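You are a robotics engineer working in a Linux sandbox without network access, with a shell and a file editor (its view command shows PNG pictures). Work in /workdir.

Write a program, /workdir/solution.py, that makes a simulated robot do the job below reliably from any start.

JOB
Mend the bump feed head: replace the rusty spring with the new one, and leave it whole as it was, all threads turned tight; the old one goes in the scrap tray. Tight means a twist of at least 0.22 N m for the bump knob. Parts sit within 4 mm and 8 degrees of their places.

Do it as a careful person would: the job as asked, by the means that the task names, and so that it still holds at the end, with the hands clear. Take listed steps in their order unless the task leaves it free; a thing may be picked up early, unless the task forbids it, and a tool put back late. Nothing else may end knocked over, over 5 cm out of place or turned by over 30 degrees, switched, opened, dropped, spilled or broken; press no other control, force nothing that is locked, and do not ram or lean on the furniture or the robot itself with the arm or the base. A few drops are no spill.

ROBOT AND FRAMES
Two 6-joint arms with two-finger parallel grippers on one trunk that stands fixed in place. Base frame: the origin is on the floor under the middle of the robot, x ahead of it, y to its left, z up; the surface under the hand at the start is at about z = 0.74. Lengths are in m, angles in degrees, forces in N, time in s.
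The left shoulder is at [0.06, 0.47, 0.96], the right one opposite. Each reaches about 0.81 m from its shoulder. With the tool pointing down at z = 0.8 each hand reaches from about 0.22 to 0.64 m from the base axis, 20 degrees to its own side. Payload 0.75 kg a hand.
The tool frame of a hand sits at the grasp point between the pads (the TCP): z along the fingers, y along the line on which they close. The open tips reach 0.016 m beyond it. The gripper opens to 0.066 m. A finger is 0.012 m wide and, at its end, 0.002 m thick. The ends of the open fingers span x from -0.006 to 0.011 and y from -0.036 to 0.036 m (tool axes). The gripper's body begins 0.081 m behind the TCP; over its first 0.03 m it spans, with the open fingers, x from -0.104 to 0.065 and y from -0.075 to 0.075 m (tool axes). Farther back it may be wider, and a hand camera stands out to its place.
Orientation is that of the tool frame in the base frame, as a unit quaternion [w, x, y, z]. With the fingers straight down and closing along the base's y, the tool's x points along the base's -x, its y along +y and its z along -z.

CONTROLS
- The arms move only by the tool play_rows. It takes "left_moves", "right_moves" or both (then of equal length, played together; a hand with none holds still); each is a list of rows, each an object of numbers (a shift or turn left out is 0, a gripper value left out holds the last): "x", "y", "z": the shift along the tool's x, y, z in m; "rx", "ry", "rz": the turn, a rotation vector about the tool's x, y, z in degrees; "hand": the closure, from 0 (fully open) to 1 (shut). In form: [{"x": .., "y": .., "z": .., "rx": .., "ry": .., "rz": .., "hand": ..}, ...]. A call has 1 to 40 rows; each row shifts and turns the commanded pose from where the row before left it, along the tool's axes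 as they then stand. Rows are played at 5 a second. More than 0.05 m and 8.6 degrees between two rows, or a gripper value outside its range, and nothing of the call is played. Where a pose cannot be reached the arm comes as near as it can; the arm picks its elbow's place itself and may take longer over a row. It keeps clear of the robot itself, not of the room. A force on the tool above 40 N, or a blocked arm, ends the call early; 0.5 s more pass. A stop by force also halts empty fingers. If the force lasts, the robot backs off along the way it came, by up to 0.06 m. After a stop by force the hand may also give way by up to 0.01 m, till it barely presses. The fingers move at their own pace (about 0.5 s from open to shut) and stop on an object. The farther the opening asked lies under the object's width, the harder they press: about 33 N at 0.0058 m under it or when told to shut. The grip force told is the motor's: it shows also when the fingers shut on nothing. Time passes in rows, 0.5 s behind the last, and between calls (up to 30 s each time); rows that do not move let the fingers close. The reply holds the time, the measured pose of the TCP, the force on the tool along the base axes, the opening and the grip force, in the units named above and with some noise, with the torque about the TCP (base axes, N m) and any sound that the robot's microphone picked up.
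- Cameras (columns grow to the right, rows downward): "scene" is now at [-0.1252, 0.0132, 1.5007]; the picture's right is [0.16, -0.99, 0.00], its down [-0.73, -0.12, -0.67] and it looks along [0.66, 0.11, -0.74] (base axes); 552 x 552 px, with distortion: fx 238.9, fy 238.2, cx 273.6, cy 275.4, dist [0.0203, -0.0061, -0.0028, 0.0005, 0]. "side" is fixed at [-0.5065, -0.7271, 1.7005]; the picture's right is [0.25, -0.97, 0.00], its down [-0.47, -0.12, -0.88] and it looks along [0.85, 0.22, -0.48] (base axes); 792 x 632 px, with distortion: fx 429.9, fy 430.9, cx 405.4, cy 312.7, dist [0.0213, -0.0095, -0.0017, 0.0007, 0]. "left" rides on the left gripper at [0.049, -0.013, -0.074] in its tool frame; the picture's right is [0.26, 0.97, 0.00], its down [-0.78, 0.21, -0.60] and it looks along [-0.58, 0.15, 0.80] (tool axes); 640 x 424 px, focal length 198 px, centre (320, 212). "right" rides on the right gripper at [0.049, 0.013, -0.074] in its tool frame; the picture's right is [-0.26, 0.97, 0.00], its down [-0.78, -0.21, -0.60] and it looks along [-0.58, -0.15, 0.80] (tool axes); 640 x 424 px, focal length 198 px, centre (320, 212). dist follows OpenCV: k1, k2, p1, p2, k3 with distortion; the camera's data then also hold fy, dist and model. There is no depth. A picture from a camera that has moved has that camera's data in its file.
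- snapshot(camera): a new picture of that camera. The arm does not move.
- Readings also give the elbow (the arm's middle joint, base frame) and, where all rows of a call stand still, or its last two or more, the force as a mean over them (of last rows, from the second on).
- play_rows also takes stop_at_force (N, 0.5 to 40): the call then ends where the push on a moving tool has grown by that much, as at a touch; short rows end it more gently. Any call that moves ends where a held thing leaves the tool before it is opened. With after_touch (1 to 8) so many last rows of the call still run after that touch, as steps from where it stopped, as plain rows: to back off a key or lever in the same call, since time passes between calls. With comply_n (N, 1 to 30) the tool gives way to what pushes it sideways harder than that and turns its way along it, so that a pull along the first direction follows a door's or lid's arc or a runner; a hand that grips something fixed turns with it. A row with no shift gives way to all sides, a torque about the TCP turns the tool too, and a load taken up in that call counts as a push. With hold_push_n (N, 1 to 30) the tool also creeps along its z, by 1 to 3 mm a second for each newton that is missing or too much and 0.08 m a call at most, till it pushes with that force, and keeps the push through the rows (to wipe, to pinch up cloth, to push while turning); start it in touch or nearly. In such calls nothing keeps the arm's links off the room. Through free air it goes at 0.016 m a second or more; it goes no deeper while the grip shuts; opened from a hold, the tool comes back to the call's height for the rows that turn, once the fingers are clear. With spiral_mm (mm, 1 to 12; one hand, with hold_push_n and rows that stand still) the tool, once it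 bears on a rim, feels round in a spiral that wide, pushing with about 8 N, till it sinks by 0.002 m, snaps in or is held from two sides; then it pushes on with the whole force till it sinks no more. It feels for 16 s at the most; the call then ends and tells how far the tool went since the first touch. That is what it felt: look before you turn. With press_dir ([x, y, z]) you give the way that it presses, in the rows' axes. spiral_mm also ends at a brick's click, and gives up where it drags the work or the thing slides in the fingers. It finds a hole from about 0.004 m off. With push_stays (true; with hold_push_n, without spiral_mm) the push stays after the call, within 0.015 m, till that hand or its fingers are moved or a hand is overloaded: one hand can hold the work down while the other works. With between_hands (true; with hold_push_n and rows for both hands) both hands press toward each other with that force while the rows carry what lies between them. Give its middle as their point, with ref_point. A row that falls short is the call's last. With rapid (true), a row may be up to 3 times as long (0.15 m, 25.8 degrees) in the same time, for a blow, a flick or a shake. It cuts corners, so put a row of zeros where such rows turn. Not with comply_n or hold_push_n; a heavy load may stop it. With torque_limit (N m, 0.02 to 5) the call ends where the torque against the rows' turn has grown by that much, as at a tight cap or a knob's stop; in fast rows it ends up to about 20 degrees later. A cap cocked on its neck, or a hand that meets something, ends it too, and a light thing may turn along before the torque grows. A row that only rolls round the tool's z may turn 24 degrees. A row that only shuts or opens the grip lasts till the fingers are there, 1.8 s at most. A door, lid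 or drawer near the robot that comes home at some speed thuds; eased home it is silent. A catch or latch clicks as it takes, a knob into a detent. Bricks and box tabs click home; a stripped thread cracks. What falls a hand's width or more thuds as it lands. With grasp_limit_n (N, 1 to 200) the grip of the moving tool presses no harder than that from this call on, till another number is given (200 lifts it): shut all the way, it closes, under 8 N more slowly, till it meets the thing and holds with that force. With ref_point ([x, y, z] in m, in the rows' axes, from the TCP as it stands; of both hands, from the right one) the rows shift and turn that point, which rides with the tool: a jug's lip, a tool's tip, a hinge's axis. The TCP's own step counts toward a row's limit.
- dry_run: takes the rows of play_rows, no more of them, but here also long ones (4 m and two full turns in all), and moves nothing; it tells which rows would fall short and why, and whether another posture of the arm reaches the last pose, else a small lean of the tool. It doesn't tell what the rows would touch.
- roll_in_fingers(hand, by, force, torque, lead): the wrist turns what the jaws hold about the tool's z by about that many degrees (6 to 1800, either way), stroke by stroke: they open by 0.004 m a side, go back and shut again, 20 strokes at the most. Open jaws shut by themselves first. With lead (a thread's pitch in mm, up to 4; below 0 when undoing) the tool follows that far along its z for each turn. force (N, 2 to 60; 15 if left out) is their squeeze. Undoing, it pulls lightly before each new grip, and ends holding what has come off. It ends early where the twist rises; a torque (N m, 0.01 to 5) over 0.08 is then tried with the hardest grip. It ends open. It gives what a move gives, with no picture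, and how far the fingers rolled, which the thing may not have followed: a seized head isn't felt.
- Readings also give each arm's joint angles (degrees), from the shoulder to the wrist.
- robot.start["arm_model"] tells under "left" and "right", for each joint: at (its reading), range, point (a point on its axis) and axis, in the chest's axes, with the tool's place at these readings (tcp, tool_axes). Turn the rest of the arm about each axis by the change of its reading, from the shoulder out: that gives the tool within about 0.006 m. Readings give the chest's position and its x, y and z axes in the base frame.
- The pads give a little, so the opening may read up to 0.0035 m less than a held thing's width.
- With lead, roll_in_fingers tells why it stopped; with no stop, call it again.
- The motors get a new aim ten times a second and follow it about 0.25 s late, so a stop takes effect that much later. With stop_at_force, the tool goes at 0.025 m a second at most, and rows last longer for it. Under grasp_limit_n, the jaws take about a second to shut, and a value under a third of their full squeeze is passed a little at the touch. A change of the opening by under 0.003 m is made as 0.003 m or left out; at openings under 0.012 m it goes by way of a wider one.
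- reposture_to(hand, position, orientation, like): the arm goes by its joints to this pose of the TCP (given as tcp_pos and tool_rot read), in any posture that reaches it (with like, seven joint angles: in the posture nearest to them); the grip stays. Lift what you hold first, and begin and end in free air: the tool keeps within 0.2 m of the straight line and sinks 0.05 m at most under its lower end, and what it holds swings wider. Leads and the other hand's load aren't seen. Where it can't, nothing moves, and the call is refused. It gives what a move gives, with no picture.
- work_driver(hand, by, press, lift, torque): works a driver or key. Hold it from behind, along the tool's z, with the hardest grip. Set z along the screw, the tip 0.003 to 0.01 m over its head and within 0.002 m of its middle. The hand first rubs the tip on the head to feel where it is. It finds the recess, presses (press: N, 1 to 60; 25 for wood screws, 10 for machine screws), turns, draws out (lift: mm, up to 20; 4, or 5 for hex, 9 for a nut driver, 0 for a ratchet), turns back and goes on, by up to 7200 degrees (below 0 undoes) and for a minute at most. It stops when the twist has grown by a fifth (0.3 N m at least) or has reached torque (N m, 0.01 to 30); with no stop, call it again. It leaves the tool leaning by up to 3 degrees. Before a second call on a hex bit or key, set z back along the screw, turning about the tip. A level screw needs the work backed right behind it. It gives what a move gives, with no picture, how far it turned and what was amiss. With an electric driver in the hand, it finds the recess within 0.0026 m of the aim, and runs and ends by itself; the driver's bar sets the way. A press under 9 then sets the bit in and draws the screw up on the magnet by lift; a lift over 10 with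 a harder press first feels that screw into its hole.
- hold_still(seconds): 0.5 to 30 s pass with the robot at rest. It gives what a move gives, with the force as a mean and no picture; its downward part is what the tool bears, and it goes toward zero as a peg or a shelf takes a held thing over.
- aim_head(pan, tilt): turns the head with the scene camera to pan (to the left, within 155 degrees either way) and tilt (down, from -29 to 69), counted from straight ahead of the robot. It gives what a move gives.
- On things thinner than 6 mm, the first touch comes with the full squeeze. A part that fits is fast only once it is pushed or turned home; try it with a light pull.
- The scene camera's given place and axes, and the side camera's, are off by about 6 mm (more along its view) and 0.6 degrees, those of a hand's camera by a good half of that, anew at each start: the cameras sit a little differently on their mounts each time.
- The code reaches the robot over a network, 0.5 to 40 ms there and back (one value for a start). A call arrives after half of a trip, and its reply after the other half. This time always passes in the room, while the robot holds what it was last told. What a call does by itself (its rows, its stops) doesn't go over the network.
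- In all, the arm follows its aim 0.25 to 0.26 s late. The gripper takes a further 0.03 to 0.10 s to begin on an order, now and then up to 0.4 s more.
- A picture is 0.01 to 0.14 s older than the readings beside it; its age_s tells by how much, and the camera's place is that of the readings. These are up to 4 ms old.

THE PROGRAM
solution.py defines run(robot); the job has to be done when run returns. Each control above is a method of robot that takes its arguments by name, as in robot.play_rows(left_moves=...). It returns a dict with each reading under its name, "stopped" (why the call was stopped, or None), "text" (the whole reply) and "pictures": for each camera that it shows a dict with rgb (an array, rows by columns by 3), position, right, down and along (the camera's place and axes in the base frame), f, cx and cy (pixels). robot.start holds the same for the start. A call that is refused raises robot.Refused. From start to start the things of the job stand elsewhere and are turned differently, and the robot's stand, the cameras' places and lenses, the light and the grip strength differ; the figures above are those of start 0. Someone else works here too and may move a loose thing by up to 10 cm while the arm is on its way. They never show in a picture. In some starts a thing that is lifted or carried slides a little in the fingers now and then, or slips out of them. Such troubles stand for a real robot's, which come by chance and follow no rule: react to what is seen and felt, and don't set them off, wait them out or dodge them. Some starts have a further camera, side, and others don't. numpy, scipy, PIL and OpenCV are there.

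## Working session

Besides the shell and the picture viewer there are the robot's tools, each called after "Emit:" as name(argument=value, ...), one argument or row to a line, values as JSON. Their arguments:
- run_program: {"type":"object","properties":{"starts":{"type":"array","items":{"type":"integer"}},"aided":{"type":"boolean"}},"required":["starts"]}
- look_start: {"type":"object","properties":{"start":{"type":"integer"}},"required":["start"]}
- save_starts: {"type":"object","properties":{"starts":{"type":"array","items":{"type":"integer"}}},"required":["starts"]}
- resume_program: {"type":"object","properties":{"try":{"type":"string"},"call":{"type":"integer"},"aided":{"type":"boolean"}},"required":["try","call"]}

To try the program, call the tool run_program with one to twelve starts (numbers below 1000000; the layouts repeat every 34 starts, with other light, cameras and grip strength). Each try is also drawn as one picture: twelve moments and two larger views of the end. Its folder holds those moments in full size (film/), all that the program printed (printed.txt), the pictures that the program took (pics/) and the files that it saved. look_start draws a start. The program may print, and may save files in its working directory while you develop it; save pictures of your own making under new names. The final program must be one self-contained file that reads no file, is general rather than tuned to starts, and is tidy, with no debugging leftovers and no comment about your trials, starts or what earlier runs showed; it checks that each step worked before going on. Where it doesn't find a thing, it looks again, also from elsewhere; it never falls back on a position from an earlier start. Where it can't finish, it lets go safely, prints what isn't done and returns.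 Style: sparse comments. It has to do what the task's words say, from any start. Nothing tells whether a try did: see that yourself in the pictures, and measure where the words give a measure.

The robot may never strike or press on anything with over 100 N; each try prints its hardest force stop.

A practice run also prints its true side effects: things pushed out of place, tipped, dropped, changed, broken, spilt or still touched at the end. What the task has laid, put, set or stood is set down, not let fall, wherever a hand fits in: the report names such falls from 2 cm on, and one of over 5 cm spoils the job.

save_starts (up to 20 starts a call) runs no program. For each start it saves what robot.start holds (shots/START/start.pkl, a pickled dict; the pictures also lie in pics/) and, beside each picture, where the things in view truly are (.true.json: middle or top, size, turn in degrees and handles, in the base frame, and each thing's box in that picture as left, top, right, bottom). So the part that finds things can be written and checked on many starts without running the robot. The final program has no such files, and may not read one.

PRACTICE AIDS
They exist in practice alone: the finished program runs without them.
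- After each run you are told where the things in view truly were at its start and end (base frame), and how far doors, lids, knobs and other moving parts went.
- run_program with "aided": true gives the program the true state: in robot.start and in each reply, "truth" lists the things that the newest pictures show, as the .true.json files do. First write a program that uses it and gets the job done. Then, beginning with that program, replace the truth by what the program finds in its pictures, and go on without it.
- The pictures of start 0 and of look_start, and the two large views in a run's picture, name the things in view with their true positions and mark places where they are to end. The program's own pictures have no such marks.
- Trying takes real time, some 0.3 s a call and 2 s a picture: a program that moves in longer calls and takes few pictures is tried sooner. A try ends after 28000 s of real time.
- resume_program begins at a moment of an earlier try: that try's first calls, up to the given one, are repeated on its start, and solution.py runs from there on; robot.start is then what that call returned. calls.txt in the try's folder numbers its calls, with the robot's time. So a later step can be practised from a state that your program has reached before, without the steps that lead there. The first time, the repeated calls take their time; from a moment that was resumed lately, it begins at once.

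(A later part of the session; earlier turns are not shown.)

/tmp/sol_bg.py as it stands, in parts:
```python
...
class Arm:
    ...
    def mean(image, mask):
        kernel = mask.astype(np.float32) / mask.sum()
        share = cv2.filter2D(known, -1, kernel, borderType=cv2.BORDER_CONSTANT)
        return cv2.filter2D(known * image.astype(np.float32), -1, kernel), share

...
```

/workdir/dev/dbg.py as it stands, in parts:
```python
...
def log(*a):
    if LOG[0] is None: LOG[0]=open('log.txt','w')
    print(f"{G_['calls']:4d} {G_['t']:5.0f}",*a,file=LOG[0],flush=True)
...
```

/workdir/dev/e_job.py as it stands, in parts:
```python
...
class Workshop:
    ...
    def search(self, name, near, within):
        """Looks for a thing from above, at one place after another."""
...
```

```bash
cd /workdir && awk '$1>=150 && $1<=166' runs/019_start20/log.txt | cut -c1-170; echo; awk '$1>=189 && $1<=198' runs/019_start12/log.txt | cut -c1-170; echo;  awk '$1>=101 && $1<=125' runs/019_start3/log.txt | grep -v "FIT ring 0.[0-3]" | cut -c1-150
```

```text
 150   218    r release.set_gap 2 p [  15.4 -128.7   32.3] e [0.6 0.3 0.1] F [-1 -1 -2] Tz -0.11 gap 41.5   
 151   220    r set_down.release 6 p [  16.7 -128.8   78.5] e [ 1.3 -0.1  1.1] F [-1 -1 -4] Tz -0.02 gap 41.5   
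 151   220 ===== 6 putting the spring in
 152   223    r park.go 13 p [-174.7 -330.7  270.5] e [ 2.3 -0.6  0.5] F [6 1 2] Tz 0.07 gap 41.5   
 153   227       TRUTH new spring [0.535, 0.086, 0.753] yaw 172.0 tilt 0 [0.74, 0.766]
 153   227    l travel.go 16 p [ 11.6 144.5  73.7] e [-2.2 -4.2  1.7] F [ 2 -3  4] Tz -0.01 gap 66.0   
 154   227  LOOK l True 0.74 90 [ 0.   0.8 -0.4  0.4 -0.8 -0. ]
 154   227  CAND spring [('[ 75.  155.4]', 0, 0.68)]
 154   227  FIT spring 0.62 94 from [ 75.  155.4   0. ] to [ 69.3 155.9  -2.3] tilt 0.2
 155   231       TRUTH new spring [0.555, 0.09, 0.753] yaw 173.0 tilt 0 [0.74, 0.766]
 155   231    l travel.go 14 p [ 68.6 155.6  72.2] e [-0.1 -0.6  2.5] F [ 2 -3  3] Tz -0.04 gap 66.0   
 156   231  LOOK l False 0.61 44 [-0.3  0.6  1.1  0.2  0.2 -0.1]
 156   231  CAND spring [('[ 93.  157.4]', 0, 0.72), ('[137.  187.4]', 0, 0.59), ('[131.  231.4]', 0, 0.56), ('[141.  157.4]', 0, 0.45)]
 156   231  FIT spring 0.53 105 from [ 93.  157.4   0. ] to [ 91.6 159.8  -4.4] tilt 0.3
 157   235    l travel.go 15 p [ 88.  160.7  67.5] e [-2.2 -1.   0.2] F [ 1 -2  3] Tz 0.03 gap 66.0   
 158   235  LOOK l False 0.98 27 [-0.3  0.  -0.2  0.2  0.3  0.2]
 158   235  CAND spring [('[ 93.  153.4]', 0, 0.83), ('[139.  189.4]', 0, 0.5), ('[133.  227.4]', 0, 0.47), ('[143.  155.4]', 0, 0.43)]
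 158   235  FIT spring 0.41 105 from [ 93.  153.4   0. ] to [ 92.4 156.3  -4.4] tilt 0.3
 159   236    l grasp.set_gap 2 p [ 88.6 160.9  67.9] e [0.7 0.2 0.4] F [ 7 -5 -1] Tz -0.01 gap 42.0   
 160   237    l take.grasp 3 p [ 91.9 158.4  40.7] e [0.9 0.3 0.4] F [-9  6  3] Tz 0.04 gap 42.0   
 161   239    l take.grasp 4 p [ 92.2 157.4  22.1] e [ 1.2 -0.8 -0.3] F [-12   9   4] Tz 0.05 gap 42.0   
 162   240    l close_on.set_gap 2 p [ 92.2 156.7  22.6] e [ 0.  -0.7  0.5] F [-3  1 -1] Tz 0.03 gap 22.5   
 163   245       TRUTH new spring [0.299, 0.056, 0.768] yaw 165.0 tilt 0 [0.755, 0.781]
 163   245    l travel.go 19 p [-165.6  123.2   37.9] e [-0.5  5.4 -3.1] F [-1  0  3] Tz 0.0 gap 22.5 foot 10.9  
 164   246       TRUTH new spring [0.299, 0.056, 0.76] yaw 165.0 tilt 1 [0.747, 0.773]
 164   246    l lower.step 2 p [-165.4  123.4   29.4] e [-0.3  5.7 -3.7] F [-3  7  3] Tz -0.01 gap 22.5 foot 2.4  
 165   246       TRUTH new spring [0.299, 0.056, 0.757] yaw 165.0 tilt 1 [0.743, 0.77]
 165   246    l lower.step 1 p [-165.4  123.3   26.1] e [-0.3  5.5 -3.8] F [-4  7  4] Tz -0.04 gap 22.5 foot -0.8  
 166   247       TRUTH new spring [0.299, 0.056, 0.754] yaw 165.0 tilt 1 [0.741, 0.768]
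 166   247    l lower.step 1 p [-165.1  123.    23.6] e [ 0.   5.2 -3.3] F [-4  5  4] Tz 0.02 gap 22.5 foot -3.4  

 189   266    l lower.step 1 p [ 0.3 -0.7 57.3] e [ 1.6 -2.4  4. ] F [-1  0 11] Tz 0.05 gap 22.6 foot 32.7  
 190   267    l release.set_gap 2 p [-0.3 -0.2 57.4] e [-0.6  0.4  0.1] F [-5  5  0] Tz 0.04 gap 41.7   
 191   269    l put_on.release 5 p [ -0.6  -0.  101.2] e [-0.3  0.2 -1.1] F [ 0  1 -5] Tz -0.02 gap 41.7   
 192   269  LOOK l True 0.79 371 [ 0.4 -0.3 -0.7  0.   0.   0. ]
 192   269  FIT spring 0.79 84 from [ 0.  0. 34.] to [ 1.5 -0.8 32. ] tilt 1.3
 192   269 ===== 7 putting the ring in
 193   272       TRUTH wound spool [0.295, 0.427, 0.765] yaw -68.0 tilt 0 [0.74, 0.789]
 193   272    l travel.go 15 p [ 15.6 254.7  58.5] e [-1.1 -2.5 -3.8] F [ 1 -1  4] Tz 0.07 gap 41.7   
 194   272  LOOK l False 0.0 0 [0. 0. 0. 0. 0. 0.]
 194   272  CAND ring [('[ 15.2 257.8]', 0, 0.66), ('[-58.8 291.8]', 0, 0.56), ('[119.2 269.8]', 0, 0.39), ('[121.2 233.8]', 0, 0.31)]
 194   272  FIT ring 0.77 112 from [ 15.2 257.8   0. ] to [ 14.9 256.5  -1.6] tilt 0.1
 195   274       TRUTH wound spool [0.294, 0.436, 0.765] yaw -68.0 tilt 0 [0.74, 0.789]
 195   274    l grasp.set_gap 2 p [ 15.1 254.4  57.6] e [-0.5 -0.3 -0.9] F [-2  0  2] Tz 0.05 gap 47.6   
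 196   275    l take.grasp 4 p [ 14.3 253.7  30.6] e [-1.6 -2.6 -2.9] F [2 0 3] Tz -0.07 gap 47.6   
 197   276    l take.grasp 2 p [ 16.8 255.3  16.8] e [ 0.9 -1.   1.3] F [ 2 -1  3] Tz -0.04 gap 47.6   
 198   278    l close_on.set_gap 2 p [ 17.3 255.2  16.7] e [ 0.4 -0.1 -0.1] F [ 2 -1  0] Tz 0.04 gap 28.5   

 101   154       TRUTH wound spool [0.369, 0.082, 0.832] yaw -90.0 tilt 1 [0.807, 0.857]
 101   154    l lift_out.step 5 p [  0.6   0.7 111.4] e [ 0.1  0.6 -3.2] F [ 0 -2 -6] Tz -0.02 gap 38.1 foot 67.7  
 102   156       TRUTH wound spool [0.369, 0.081, 0.848] yaw -90.0 tilt 1 [0.822, 0.874]
 102   156    l lift_out.step 8 p [  0.5   0.4 127.2] e [ -0.1   0.6 -12.1] F [  2  -2 -10] Tz 0.01 gap 38.1 foot 83.5  
 103   159       TRUTH wound spool [0.37, 0.08, 0.888] yaw -90.0 tilt 1 [0.863, 0.913]
 103   159    l lift_out.step 9 p [  2.   -0.4 167.5] e [ 1.3 -0.  -3.7] F [ 1 -1 -4] Tz -0.04 gap 38.1 foot 123.8  
 104   159  LOOK l True 0.58 191 [ 0.1 -0.2 -0.2  0.   0.1 -0. ]
 104   159  FIT spool 0.83 138 from [  0.2  -0.6 123.9] to [  0.3   0.2 123.7] tilt 0.9
 105   162       TRUTH wound spool [0.299, 0.297, 0.775] yaw -78.0 tilt 0 [0.75, 0.8]
 105   162    l travel.go 13 p [-82.3 211.7  54.1] e [-0.1 -0.3 -3.8] F [ 0 -2  2] Tz -0.01 gap 38.1 foot 10.2  
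 106   163       TRUTH wound spool [0.296, 0.299, 0.768] yaw -77.0 tilt 0 [0.743, 0.793]
 106   163    l lower.step 2 p [-85.3 213.5  46.9] e [-3.   1.6 -3.7] F [0 0 2] Tz -0.1 gap 38.1 foot 3.1  
 107   164       TRUTH wound spool [0.296, 0.299, 0.766] yaw -77.0 tilt 0 [0.741, 0.792]
 107   164    l lower.step 1 p [-85.5 213.8  45.2] e [-3.3  1.8 -3.4] F [ 0 -1  2] Tz -0.06 gap 38.1 foot 1.4  
 108   164    l lower.step 1 p [-85.3 213.5  44.1] e [-3.   1.5 -2.6] F [1 0 4] Tz -0.02 gap 38.1 foot 0.2  
 109   165    l lower.step 1 p [-85.  213.4  43.7] e [-2.8  1.4 -1. ] F [-1  1 13] Tz -0.01 gap 38.1 foot -0.2  
 110   166    l release.set_gap 2 p [-85.  213.2  43.8] e [-0.  -0.2  0.1] F [-1  0  0] Tz -0.07 gap 57.0   
 111   168    l set_down.release 5 p [-85.9 212.7  88.4] e [-0.9 -0.4 -0.5] F [-1  0 -5] Tz 0.04 gap 57.0   
 111   168 ===== 4 taking the ring out
 112   170    l travel.go 11 p [  0.3   0.1 130.6] e [-0.3  0.9 -1.8] F [-5  8  0] Tz 0.11 gap 57.0   
 113   170       TRUTH thrust ring [0.369, 0.081, 0.824] yaw -92.0 tilt 23 [0.812, 0.836]
 113   170       TRUTH rusty spring [0.371, 0.081, 0.787] yaw -90.0 tilt 0 [0.774, 0.8]
 113   170  LOOK l True 0.68 428 [ 0.2  0.3 -0.3  0.   0.2 -0. ]
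 113   170  FIT ring 0.84 109 from [ 0.  0. 84.] to [-1.4  1.7 84.9] tilt 12.0
 113   170  FIT ring 0.83 111 from [ 0.  0. 90.] to [-1.6  1.8 85.1] tilt 11.0
 114   172    l grasp.set_gap 2 p [  1.    0.1 131. ] e [ 0.6 -0.4  0.4] F [-2  2  1] Tz 0.09 gap 48.0   
 115   173    l take_off.grasp 2 p [ -1.8   2.4 119.4] e [-0.1  1.  -0.4] F [ 1 -2  3] Tz 0.06 gap 48.0   
 116   174    l take_off.grasp 3 p [ -1.8   1.6 104.5] e [-0.1  0.2  2.7] F [ 1 -1  4] Tz 0.05 gap 48.0   
 117   175    l grasp.settle 2 p [ -1.1   0.6 104.3] e [ 0.6 -0.8  2.5] F [-5  7  2] Tz -0.12 gap 48.0   
 118   176    l grasp.settle 2 p [ -1.9   1.7 100.9] e [-0.1  0.3 -0.9] F [-1  0  2] Tz -0.05 gap 48.0   
 119   177    l close_on.set_gap 2 p [ -0.9   2.7 101.7] e [0.9 1.  0.8] F [-3  5  0] Tz 0.0 gap 28.8   
 120   178       TRUTH thrust ring [0.369, 0.081, 0.832] yaw -91.0 tilt 20 [0.82, 0.843]
 120   178    l lift_out.step 3 p [ -1.1   1.7 108.1] e [-2.4  0.7  0.3] F [-8  8 -1] Tz 0.07 gap 28.8 foot 91.3  
 121   179       TRUTH thrust ring [0.372, 0.078, 0.84] yaw -91.0 tilt 17 [0.829, 0.85]
 121   179    l lift_out.step 3 p [  2.2  -0.7 116.4] e [-1.4 -0.5 -0.9] F [-1  0 -4] Tz 0.06 gap 28.8 foot 99.6  
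 122   181       TRUTH thrust ring [0.375, 0.078, 0.854] yaw -91.0 tilt 17 [0.843, 0.865]
 122   181    l lift_out.step 5 p [  5.   -0.5 130.8] e [ 0.7 -0.4 -1.9] F [ 0  0 -4] Tz 0.08 gap 28.8 foot 114.0  
 123   181  LOOK l True 0.69 354 [ 0.1 -0.4 -0.5  0.1  0.1 -0. ]
 123   181  FIT ring 0.55 89 from [  3.9  -2.3 113.6] to [  5.3  -2.1 112.3] tilt 14.4
 124   184       TRUTH thrust ring [0.389, 0.337, 0.753] yaw -61.0 tilt 4 [0.748, 0.759]
 124   184    l travel.go 15 p [  8.1 257.6  29.6] e [-0.6 -2.5 -2.3] F [0 0 4] Tz 0.04 gap 28.8 foot 11.8  
 125   186       TRUTH thrust ring [0.389, 0.34, 0.745] yaw -62.0 tilt 2 [0.74, 0.75]
 125   186    l lower.step 3 p [  8.7 260.9  21. ] e [-0.1  0.8 -2.8] F [-2  1  5] Tz -0.05 gap 28.8 foot 3.2  
```

```bash
cd /workdir && awk '$1>=243 && $1<=253 || $1>=286 && $1<=326' runs/019_start25/log.txt | grep -v LOOK | cut -c1-140
```

```text
 243   334  FIT cover 0.44 178 from [  4.2   1.7 122.3] to [  4.7   1.7 120.9] tilt 0.6
 244   335       TRUTH head cover [0.494, -0.1, 0.867] yaw -135.0 tilt 0 [0.853, 0.881]
 244   335    r put_on.thread_on 2 p [ -0.9  -0.4 142.7] e [-0.7 -0.2 -0.4] F [17 13  0] Tz 0.01 gap 48.3 foot 113.0  
 245   336       TRUTH head cover [0.493, -0.1, 0.862] yaw -135.0 tilt 0 [0.848, 0.876]
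 245   336    r steer.step 3 p [ -1.4  -0.3 138.1] e [-1.6 -0.2  0. ] F [0 0 2] Tz 0.05 gap 48.3 foot 108.4  
 246   337       TRUTH head cover [0.494, -0.099, 0.858] yaw -135.0 tilt 0 [0.844, 0.872]
 246   337    r steer.step 2 p [ -0.4   0.6 133.7] e [-1.4  0.6  0.6] F [2 1 2] Tz 0.04 gap 48.3 foot 104.0  
 247   338       TRUTH head cover [0.493, -0.099, 0.852] yaw -135.0 tilt 1 [0.838, 0.866]
 247   338    r steer.step 2 p [ -1.5   0.1 127.7] e [-2.5  0.6 -0.4] F [-3 -2  1] Tz 0.0 gap 48.3 foot 98.0  
 248   339       TRUTH head cover [0.494, -0.098, 0.843] yaw -135.0 tilt 0 [0.829, 0.857]
 248   339    r steer.step 2 p [ -1.    0.9 119.3] e [-2.9  1.7 -3.8] F [6 5 2] Tz -0.02 gap 48.3 foot 89.6  
 249   339  FIT cover 0.51 177 from [-0.9  1.3 89. ] to [-0.5  1.1 87.8] tilt 1.3
 250   340       TRUTH head cover [0.494, -0.098, 0.841] yaw -135.0 tilt 0 [0.827, 0.855]
 250   340    r steer.step 2 p [ -1.3   1.1 116.4] e [-3.1  1.8 -2.3] F [-1  0  2] Tz -0.05 gap 48.3 foot 85.5  
 251   340       TRUTH head cover [0.496, -0.101, 0.838] yaw -135.0 tilt 1 [0.823, 0.852]
 251   340    r steer.step 1 p [  0.9  -1.3 113.3] e [-1.2 -0.2 -3. ] F [6 5 2] Tz 0.1 gap 50.4 foot 82.4  
 252   342       TRUTH head cover [0.495, -0.101, 0.843] yaw -135.0 tilt 1 [0.829, 0.858]
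 252   342    r lift_out.step 3 p [  0.3  -1.7 118.9] e [ 0.3 -1.3 -0.4] F [ 2  3 -5] Tz -0.02 gap 51.4 foot 88.0  
 253   343       TRUTH head cover [0.495, -0.101, 0.852] yaw -135.0 tilt 1 [0.838, 0.867]
 253   343    r lift_out.step 3 p [  0.5  -1.3 128.3] e [ 1.1 -2.  -0.5] F [ 2  2 -4] Tz -0.04 gap 51.4 foot 97.4  
 286   375    r close_on.set_gap 2 p [ -51.2 -119.6   18.6] e [-0.4 -0.1 -0.2] F [ 2  2 -1] Tz 0.08 gap 44.8   
 287   378       TRUTH bump knob [0.498, -0.095, 0.87] yaw -107.0 tilt 0 [0.859, 0.882]
 287   378    r travel.go 11 p [  2.    4.  137.2] e [ 2.   4.  -0.7] F [-13 -12  -2] Tz 0.09 gap 44.8 foot 118.2  
 288   380    r put_on.spin 7 p [  2.6   4.9 136.8] e [ 3.   5.8 -1.1] F [3 4 0] Tz -0.11 gap 44.8 foot 117.8  
 289   380  FIT knob 0.69 61 from [  1.8   5.2 117.9] to [  1.6   5.2 118.8] tilt 1.6
 290   381       TRUTH bump knob [0.495, -0.098, 0.873] yaw 52.0 tilt 2 [0.861, 0.886]
 290   381    r put_on.thread_on 2 p [  0.4   0.7 140.3] e [-0.1  0.5  0.9] F [14 12 -1] Tz 0.04 gap 44.8 foot 122.3  
 291   382       TRUTH bump knob [0.495, -0.099, 0.867] yaw 51.0 tilt 2 [0.855, 0.88]
 291   382    r steer.step 3 p [  0.1  -1.1 134. ] e [-0.4 -1.3 -0.4] F [3 3 3] Tz 0.1 gap 44.8 foot 116.0  
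 292   383       TRUTH bump knob [0.495, -0.097, 0.863] yaw 51.0 tilt 1 [0.85, 0.875]
 292   383    r steer.step 3 p [  0.5   0.8 129.6] e [-0.4 -0.3 -0.3] F [-13 -10  -1] Tz 0.11 gap 44.8 foot 111.5  
 293   383  FIT knob 0.63 59 from [  0.3   1.7 111.5] to [  0.4   1.7 111.8] tilt 0.2
 294   384       TRUTH bump knob [0.495, -0.098, 0.857] yaw 51.0 tilt 1 [0.844, 0.869]
 294   384    r steer.step 3 p [  0.   -0.2 123.6] e [-0.8 -0.9 -1.3] F [4 3 2] Tz -0.09 gap 44.8 foot 105.8  
 295   385       TRUTH bump knob [0.495, -0.099, 0.855] yaw 51.0 tilt 1 [0.843, 0.867]
 295   385    r steer.step 1 p [ -0.2  -0.2 121.8] e [-1.3 -1.2 -0.6] F [3 1 2] Tz 0.12 gap 44.8 foot 104.1  
 296   386       TRUTH bump knob [0.495, -0.098, 0.853] yaw 51.0 tilt 2 [0.841, 0.866]
 296   386    r lower.step 2 p [  0.4   0.3 120.1] e [-0.7 -0.7  1.7] F [1 1 3] Tz 0.04 gap 44.8 foot 102.4  
 297   387    r lower.step 2 p [  0.4  -0.1 118.9] e [-0.7 -1.1  4.5] F [5 3 9] Tz 0.07 gap 44.8 foot 101.2  
 298   388       TRUTH bump knob [0.495, -0.099, 0.859] yaw 51.0 tilt 1 [0.847, 0.871]
 298   388    r lift_out.step 3 p [ -0.2  -0.7 126. ] e [-0.6 -0.8  1.1] F [-1 -2 -4] Tz 0.06 gap 44.8 foot 108.3  
 299   389       TRUTH bump knob [0.495, -0.098, 0.866] yaw 51.0 tilt 1 [0.854, 0.879]
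 299   389    r lift_out.step 2 p [  0.3   0.2 133.3] e [-0.5 -0.3  1.3] F [-1 -2 -5] Tz 0.08 gap 44.8 foot 115.5  
 300   389  FIT knob 0.66 60 from [  0.1   0.9 115.5] to [ -0.1   0.9 115.3] tilt 0.5
 301   390       TRUTH bump knob [0.495, -0.098, 0.872] yaw 51.0 tilt 2 [0.86, 0.884]
 301   390    r put_on.thread_on 1 p [  0.4   0.5 138.9] e [-0.1  0.3 -0.5] F [ 7  6 -2] Tz 0.07 gap 44.8 foot 120.9  
 302   391       TRUTH bump knob [0.494, -0.099, 0.867] yaw 51.0 tilt 2 [0.854, 0.879]
 302   391    r steer.step 3 p [ -0.4  -0.6 133.6] e [-0.9 -0.8 -0.8] F [3 1 3] Tz 0.1 gap 44.8 foot 115.6  
 303   392       TRUTH bump knob [0.495, -0.098, 0.864] yaw 51.0 tilt 2 [0.851, 0.876]
 303   392    r steer.step 2 p [  0.1  -0.3 130.4] e [-1.1 -1.   0.2] F [3 1 3] Tz 0.09 gap 44.8 foot 112.4  
 304   392  FIT knob 0.63 60 from [ -0.6   0.7 112.5] to [ -0.6   0.6 112.5] tilt 0.1
 305   393       TRUTH bump knob [0.495, -0.098, 0.859] yaw 51.0 tilt 2 [0.846, 0.871]
 305   393    r steer.step 2 p [  0.5   0.7 125.2] e [-1.  -0.5  0. ] F [3 2 3] Tz 0.04 gap 44.8 foot 107.2  
 306   394       TRUTH bump knob [0.495, -0.098, 0.855] yaw 51.0 tilt 2 [0.843, 0.867]
 306   394    r steer.step 1 p [  0.1   0.3 121.6] e [-1.4 -0.8  0.3] F [2 2 2] Tz 0.08 gap 44.8 foot 103.7  
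 307   395       TRUTH bump knob [0.495, -0.098, 0.852] yaw 51.0 tilt 2 [0.84, 0.865]
 307   395    r lower.step 2 p [  0.3   0.3 119.1] e [-1.1 -0.8  1.8] F [4 2 5] Tz 0.09 gap 44.8 foot 101.2  
 308   396    r lower.step 2 p [  0.5  -0.  118.7] e [-1.  -1.2  5.4] F [ 5  3 10] Tz 0.06 gap 44.8 foot 100.8  
 309   397       TRUTH bump knob [0.493, -0.099, 0.856] yaw 59.0 tilt 1 [0.844, 0.868]
 309   397    r lift_out.step 3 p [ -0.9  -0.7 122.5] e [-1.4 -0.8 -2.2] F [ 0 -1 -6] Tz 0.11 gap 44.2 foot 104.6  
 310   398       TRUTH bump knob [0.494, -0.099, 0.867] yaw 59.0 tilt 1 [0.854, 0.879]
 310   398    r lift_out.step 3 p [ -0.7  -0.3 133.4] e [-1.9 -0.9 -0.9] F [ 0  0 -5] Tz 0.05 gap 43.8 foot 115.5  
 311   398  FIT knob 0.73 57 from [ -0.8   0.2 115.6] to [ -1.1   0.5 115.7] tilt 0.7
 312   399       TRUTH bump knob [0.495, -0.097, 0.875] yaw 59.0 tilt 2 [0.862, 0.888]
 312   399    r put_on.thread_on 1 p [  0.7   1.4 141.8] e [-0.1  1.5  2.5] F [12 10 -2] Tz 0.03 gap 43.8 foot 123.9  
 313   400       TRUTH bump knob [0.494, -0.102, 0.864] yaw 58.0 tilt 1 [0.852, 0.876]
 313   400    r steer.step 3 p [ -0.1  -3.7 130.6] e [-1.  -2.5 -3.7] F [-9 -7 -1] Tz -0.08 gap 43.8 foot 112.7  
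 314   400  FIT knob 0.72 57 from [ -0.9  -2.9 112.7] to [ -0.9  -2.9 112.8] tilt 1.0
 315   402       TRUTH bump knob [0.495, -0.098, 0.861] yaw 59.0 tilt 2 [0.849, 0.873]
 315   402    r steer.step 2 p [  1.   -0.  128.1] e [-0.6 -1.5 -1.4] F [2 1 2] Tz 0.02 gap 43.8 foot 110.2  
 316   402       TRUTH bump knob [0.495, -0.098, 0.856] yaw 59.0 tilt 2 [0.844, 0.869]
 316   402    r steer.step 2 p [  0.5   0.5 123.4] e [-1. -1. -1.] F [4 3 3] Tz 0.01 gap 43.8 foot 105.6  
 317   403    r steer.step 1 p [  0.6   1.1 122.1] e [-1.2  0.1  0.1] F [1 2 3] Tz 0.04 gap 43.8 foot 104.3  
 318   404       TRUTH bump knob [0.495, -0.098, 0.853] yaw 59.0 tilt 1 [0.84, 0.865]
 318   404    r lower.step 2 p [  0.9   0.5 119.5] e [-0.8 -0.5  1.5] F [2 3 6] Tz 0.0 gap 43.8 foot 101.7  
 319   405       TRUTH bump knob [0.495, -0.099, 0.848] yaw 59.0 tilt 0 [0.837, 0.86]
 319   405    r lower.step 2 p [  0.8  -0.6 115.6] e [-0.9 -1.7  1.6] F [2 3 6] Tz 0.02 gap 43.8 foot 97.7  
 320   406    r lower.step 2 p [  1.   -0.5 115.4] e [-0.8 -1.5  5.5] F [ 3  3 12] Tz 0.0 gap 43.8 foot 97.6  
 321   412    r screw_on.spin 14 p [  0.6  -0.2 112.9] e [-1.6 -1.2  4.1] F [-2 -1  7] Tz 0.12 gap 43.8 foot 95.1  
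 322   413    r regrip.set_gap 2 p [  0.4  -0.4 111.5] e [-0.2 -0.2 -1.4] F [9 8 0] Tz 0.02 gap 65.8   
 323   416    r regrip.spin 14 p [ -0.1  -0.5 111.1] e [-0.3 -0.3 -1.8] F [ 9  7 -1] Tz -0.08 gap 65.8   
 324   417    r regrip.settle 2 p [ -1.5  -0.5 115.4] e [-1.5 -0.5 -0.4] F [-14 -11   0] Tz 0.03 gap 65.8   
 325   419    r close_on.set_gap 2 p [ -1.5  -1.2 111.4] e [ 0.  -0.7 -4. ] F [7 6 1] Tz 0.03 gap 44.8   
 326   424    r screw_on.spin 14 p [ -0.7  -1.9 110.8] e [ 0.5 -1.2 -3.4] F [-4 -5 -1] Tz 0.12 gap 44.7 foot 96.7  
```

```bash
cd /workdir && python3 - <<'EOF'
import re,glob,numpy as np
def vec(s): return np.array([float(x) for x in s.split()])
import collections
R=collections.defaultdict(list); H=collections.defaultdict(list)
TN={'spring':'new spring','old spring':'rusty spring','ring':'thrust ring','spool':'wound spool','cover':'head cover','knob':'bump knob'}
for d in sorted(glob.glob('runs/019_start*')):
    held=False; T={}
    for l in open(d+'/log.txt'):
        m=re.search(r'TRUTH (.+?) \[(.*?)\] yaw (\S+) tilt (\S+) \[(.*?)\]',l)
        if m: T[m[1]]=(eval('['+m[2]+']'),float(m[4]),eval('['+m[5]+']'))
        if re.search(r' [lr] \S+ \d+ p \[',l): held='foot' in l
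        m=re.search(r'FIT (.+?) ([\d.]+) (\d+) from \[(.*?)\] to \[(.*?)\] tilt ([\d.]+)',l)
        if m and TN[m[1]] in T:
            t=T[TN[m[1]]]; h={'spring':13,'old spring':13,'ring':4.5,'spool':24.7,'cover':13.5,'knob':11.5}[m[1]]
            (H if held else R)[m[1]].append((float(m[2]),vec(m[5])[2]-((t[0][2]-.74)*1e3-h),vec(m[4])[2]-((t[0][2]-.74)*1e3-h),float(m[6])-t[1]))
np.set_printoptions(precision=2,suppress=True)
for nm,X in (('held',H),('free',R)):
    for k,v in X.items():
        v=np.array(v); v=v[abs(v[:,2])<5]; print(nm,k,len(v),'q',np.percentile(v[:,0],[0,10,50]),'dz fit',v[:,1].mean().round(1),v[:,1].std().round(1),abs(v[:,1]).max().round(1),'dz prior',v[:,2].mean().round(1),v[:,2].std().round(1),'dtilt',v[:,3].mean().round(1),v[:,3].std().round(1))
EOF
```

```text
held knob 26 q [0.54 0.58 0.66] dz fit 0.8 0.6 2.5 dz prior 0.0 0.9 dtilt 0.1 1.1
held cover 24 q [0.43 0.45 0.52] dz fit -1.0 1.0 2.7 dz prior -0.5 0.8 dtilt 0.1 0.6
held spool 22 q [0.77 0.78 0.85] dz fit -0.1 0.4 0.7 dz prior 0.1 0.9 dtilt 0.0 0.4
held ring 35 q [0.53 0.54 0.61] dz fit 0.6 1.0 2.8 dz prior 0.5 1.1 dtilt -1.7 3.3
held old spring 8 q [0.51 0.54 0.6 ] dz fit 1.1 0.9 2.8 dz prior 0.3 0.4 dtilt 0.8 0.9
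held spring 16 q [0.61 0.64 0.7 ] dz fit -1.8 1.4 5.2 dz prior -1.9 1.0 dtilt 0.1 0.6
free knob 15 q [0.74 0.76 0.83] dz fit -1.3 0.8 3.6 dz prior -0.8 0.6 dtilt -0.0 1.2
free cover 22 q [0.72 0.73 0.77] dz fit -0.8 0.9 2.4 dz prior -0.8 0.9 dtilt -0.2 0.6
free spool 24 q [0.64 0.67 0.75] dz fit -0.1 1.2 3.1 dz prior -0.6 0.5 dtilt 0.3 0.4
free ring 26 q [0.12 0.65 0.78] dz fit 1.1 1.7 5.4 dz prior -0.2 1.3 dtilt -2.0 4.2
free old spring 14 q [0.65 0.71 0.81] dz fit -0.9 1.1 2.6 dz prior -0.2 0.4 dtilt 0.1 0.7
free spring 24 q [0.3  0.43 0.69] dz fit -1.9 1.1 4.4 dz prior -0.2 0.4 dtilt 0.4 0.7
```

```bash
cd /workdir && ls && cat build.sh && wc -l dev/*.py && cat dev/a_geom.py
```

```text
G1.json
G2.json
__pycache__
an1.py
an2.py
an20.py
an21.py
an22.py
an3.py
an30.py
an31.py
an4.py
an5.py
an6.py
an7.py
an8.py
an9.py
bak
build.sh
dev
dig.py
fing.pkl
geo.py
geo0.py
mk.py
mock.py
mont.py
old
ortho.py
pics
runs
shots
solution.py
start0
summ.py
v
vis0.py
zoom.py
#!/bin/bash
# build.sh [RESUME] [LAST]
cd /workdir; cat dev/a_geom.py dev/b_vision.py dev/c_arm.py dev/d_table.py dev/e_job.py dev/dbg.py dev/main.py > solution.py
if [ -n "$1" ]; then echo "RESUME='/workdir/runs/$1'" >> solution.py; else echo "RESUME=None" >> solution.py; fi
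echo "LAST=${2:-None}" >> solution.py; python3 -m py_compile solution.py
   92 dev/a_geom.py
  214 dev/b_vision.py
  273 dev/c_arm.py
  175 dev/d_table.py
   83 dev/dbg.py
  509 dev/e_job.py
   23 dev/main.py
   38 dev/x_body.py
 1407 total
"""Mend a bump feed head: strip it, swap the rusty spring for the new one and rebuild it.

The arms' readings are off by millimetres and degrees, so every grasp and fit is steered by
the hand cameras: outlines of the known parts are fitted to the pictures.
"""
import cv2
import numpy as np
from scipy.spatial.transform import Rotation

MM = 1e-3
DEG = np.pi / 180
TABLE = 0.74
UP = np.array([0.0, 0.0, 1.0])
DOWN = np.diag([-1.0, 1.0, -1.0])
norm = np.linalg.norm


class Failed(Exception):
    """A step did not work."""


def frame(p=(0, 0, 0), R=np.eye(3)):
    T = np.eye(4)
    T[:3, :3], T[:3, 3] = R, p
    return T


def inverse(T):
    return frame(-T[:3, :3].T @ T[:3, 3], T[:3, :3].T)


def apply(T, points):
    return points @ T[:3, :3].T + T[:3, 3]


def turn(vector):
    return Rotation.from_rotvec(vector).as_matrix()


def rotvec(R):
    return Rotation.from_matrix(R).as_rotvec()


def yawed(degrees):
    return turn(UP * degrees * DEG)


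def twisted(T, x, about=None):
    """T shifted by x[:3] and turned by x[3:] about a point (its own origin by default)."""
    about = T[:3, 3] if about is None else about
    R = turn(x[3:])
    return frame(about - R @ about + x[:3], R) @ T


def difference(A, B):
    """The twist that takes B to A."""
    return np.r_[A[:3, 3] - B[:3, 3], rotvec(A[:3, :3] @ B[:3, :3].T)]


def spread(mm, degrees):
    return np.diag(np.r_[np.broadcast_to(mm, 3) * MM, np.broadcast_to(degrees, 3) * DEG] ** 2)


def ramp(x, low, high):
    return np.clip((x - low) / (high - low), 0, 1)


def bearing(v):
    return np.arctan2(v[1], v[0]) / DEG


def tilt(T):
    return np.arccos(np.clip(T[2, 2], -1, 1)) / DEG


def on_table(xy, yaw=0.0):
    return frame([xy[0], xy[1], TABLE], yawed(yaw))


def pointing(yaw, lean=0.0):
    """The tool's axes: fingers down, leaning ahead by lean, the camera looking along yaw."""
    return yawed(yaw) @ turn([0, -lean * DEG, 0]) @ DOWN


def raised(T, mm):
    return frame(UP * mm * MM) @ T


def heading(T):
    """The tool's yaw in degrees: 0 where its camera looks straight ahead."""
    return np.arctan2(-T[0, 1], T[1, 1]) / DEG
```

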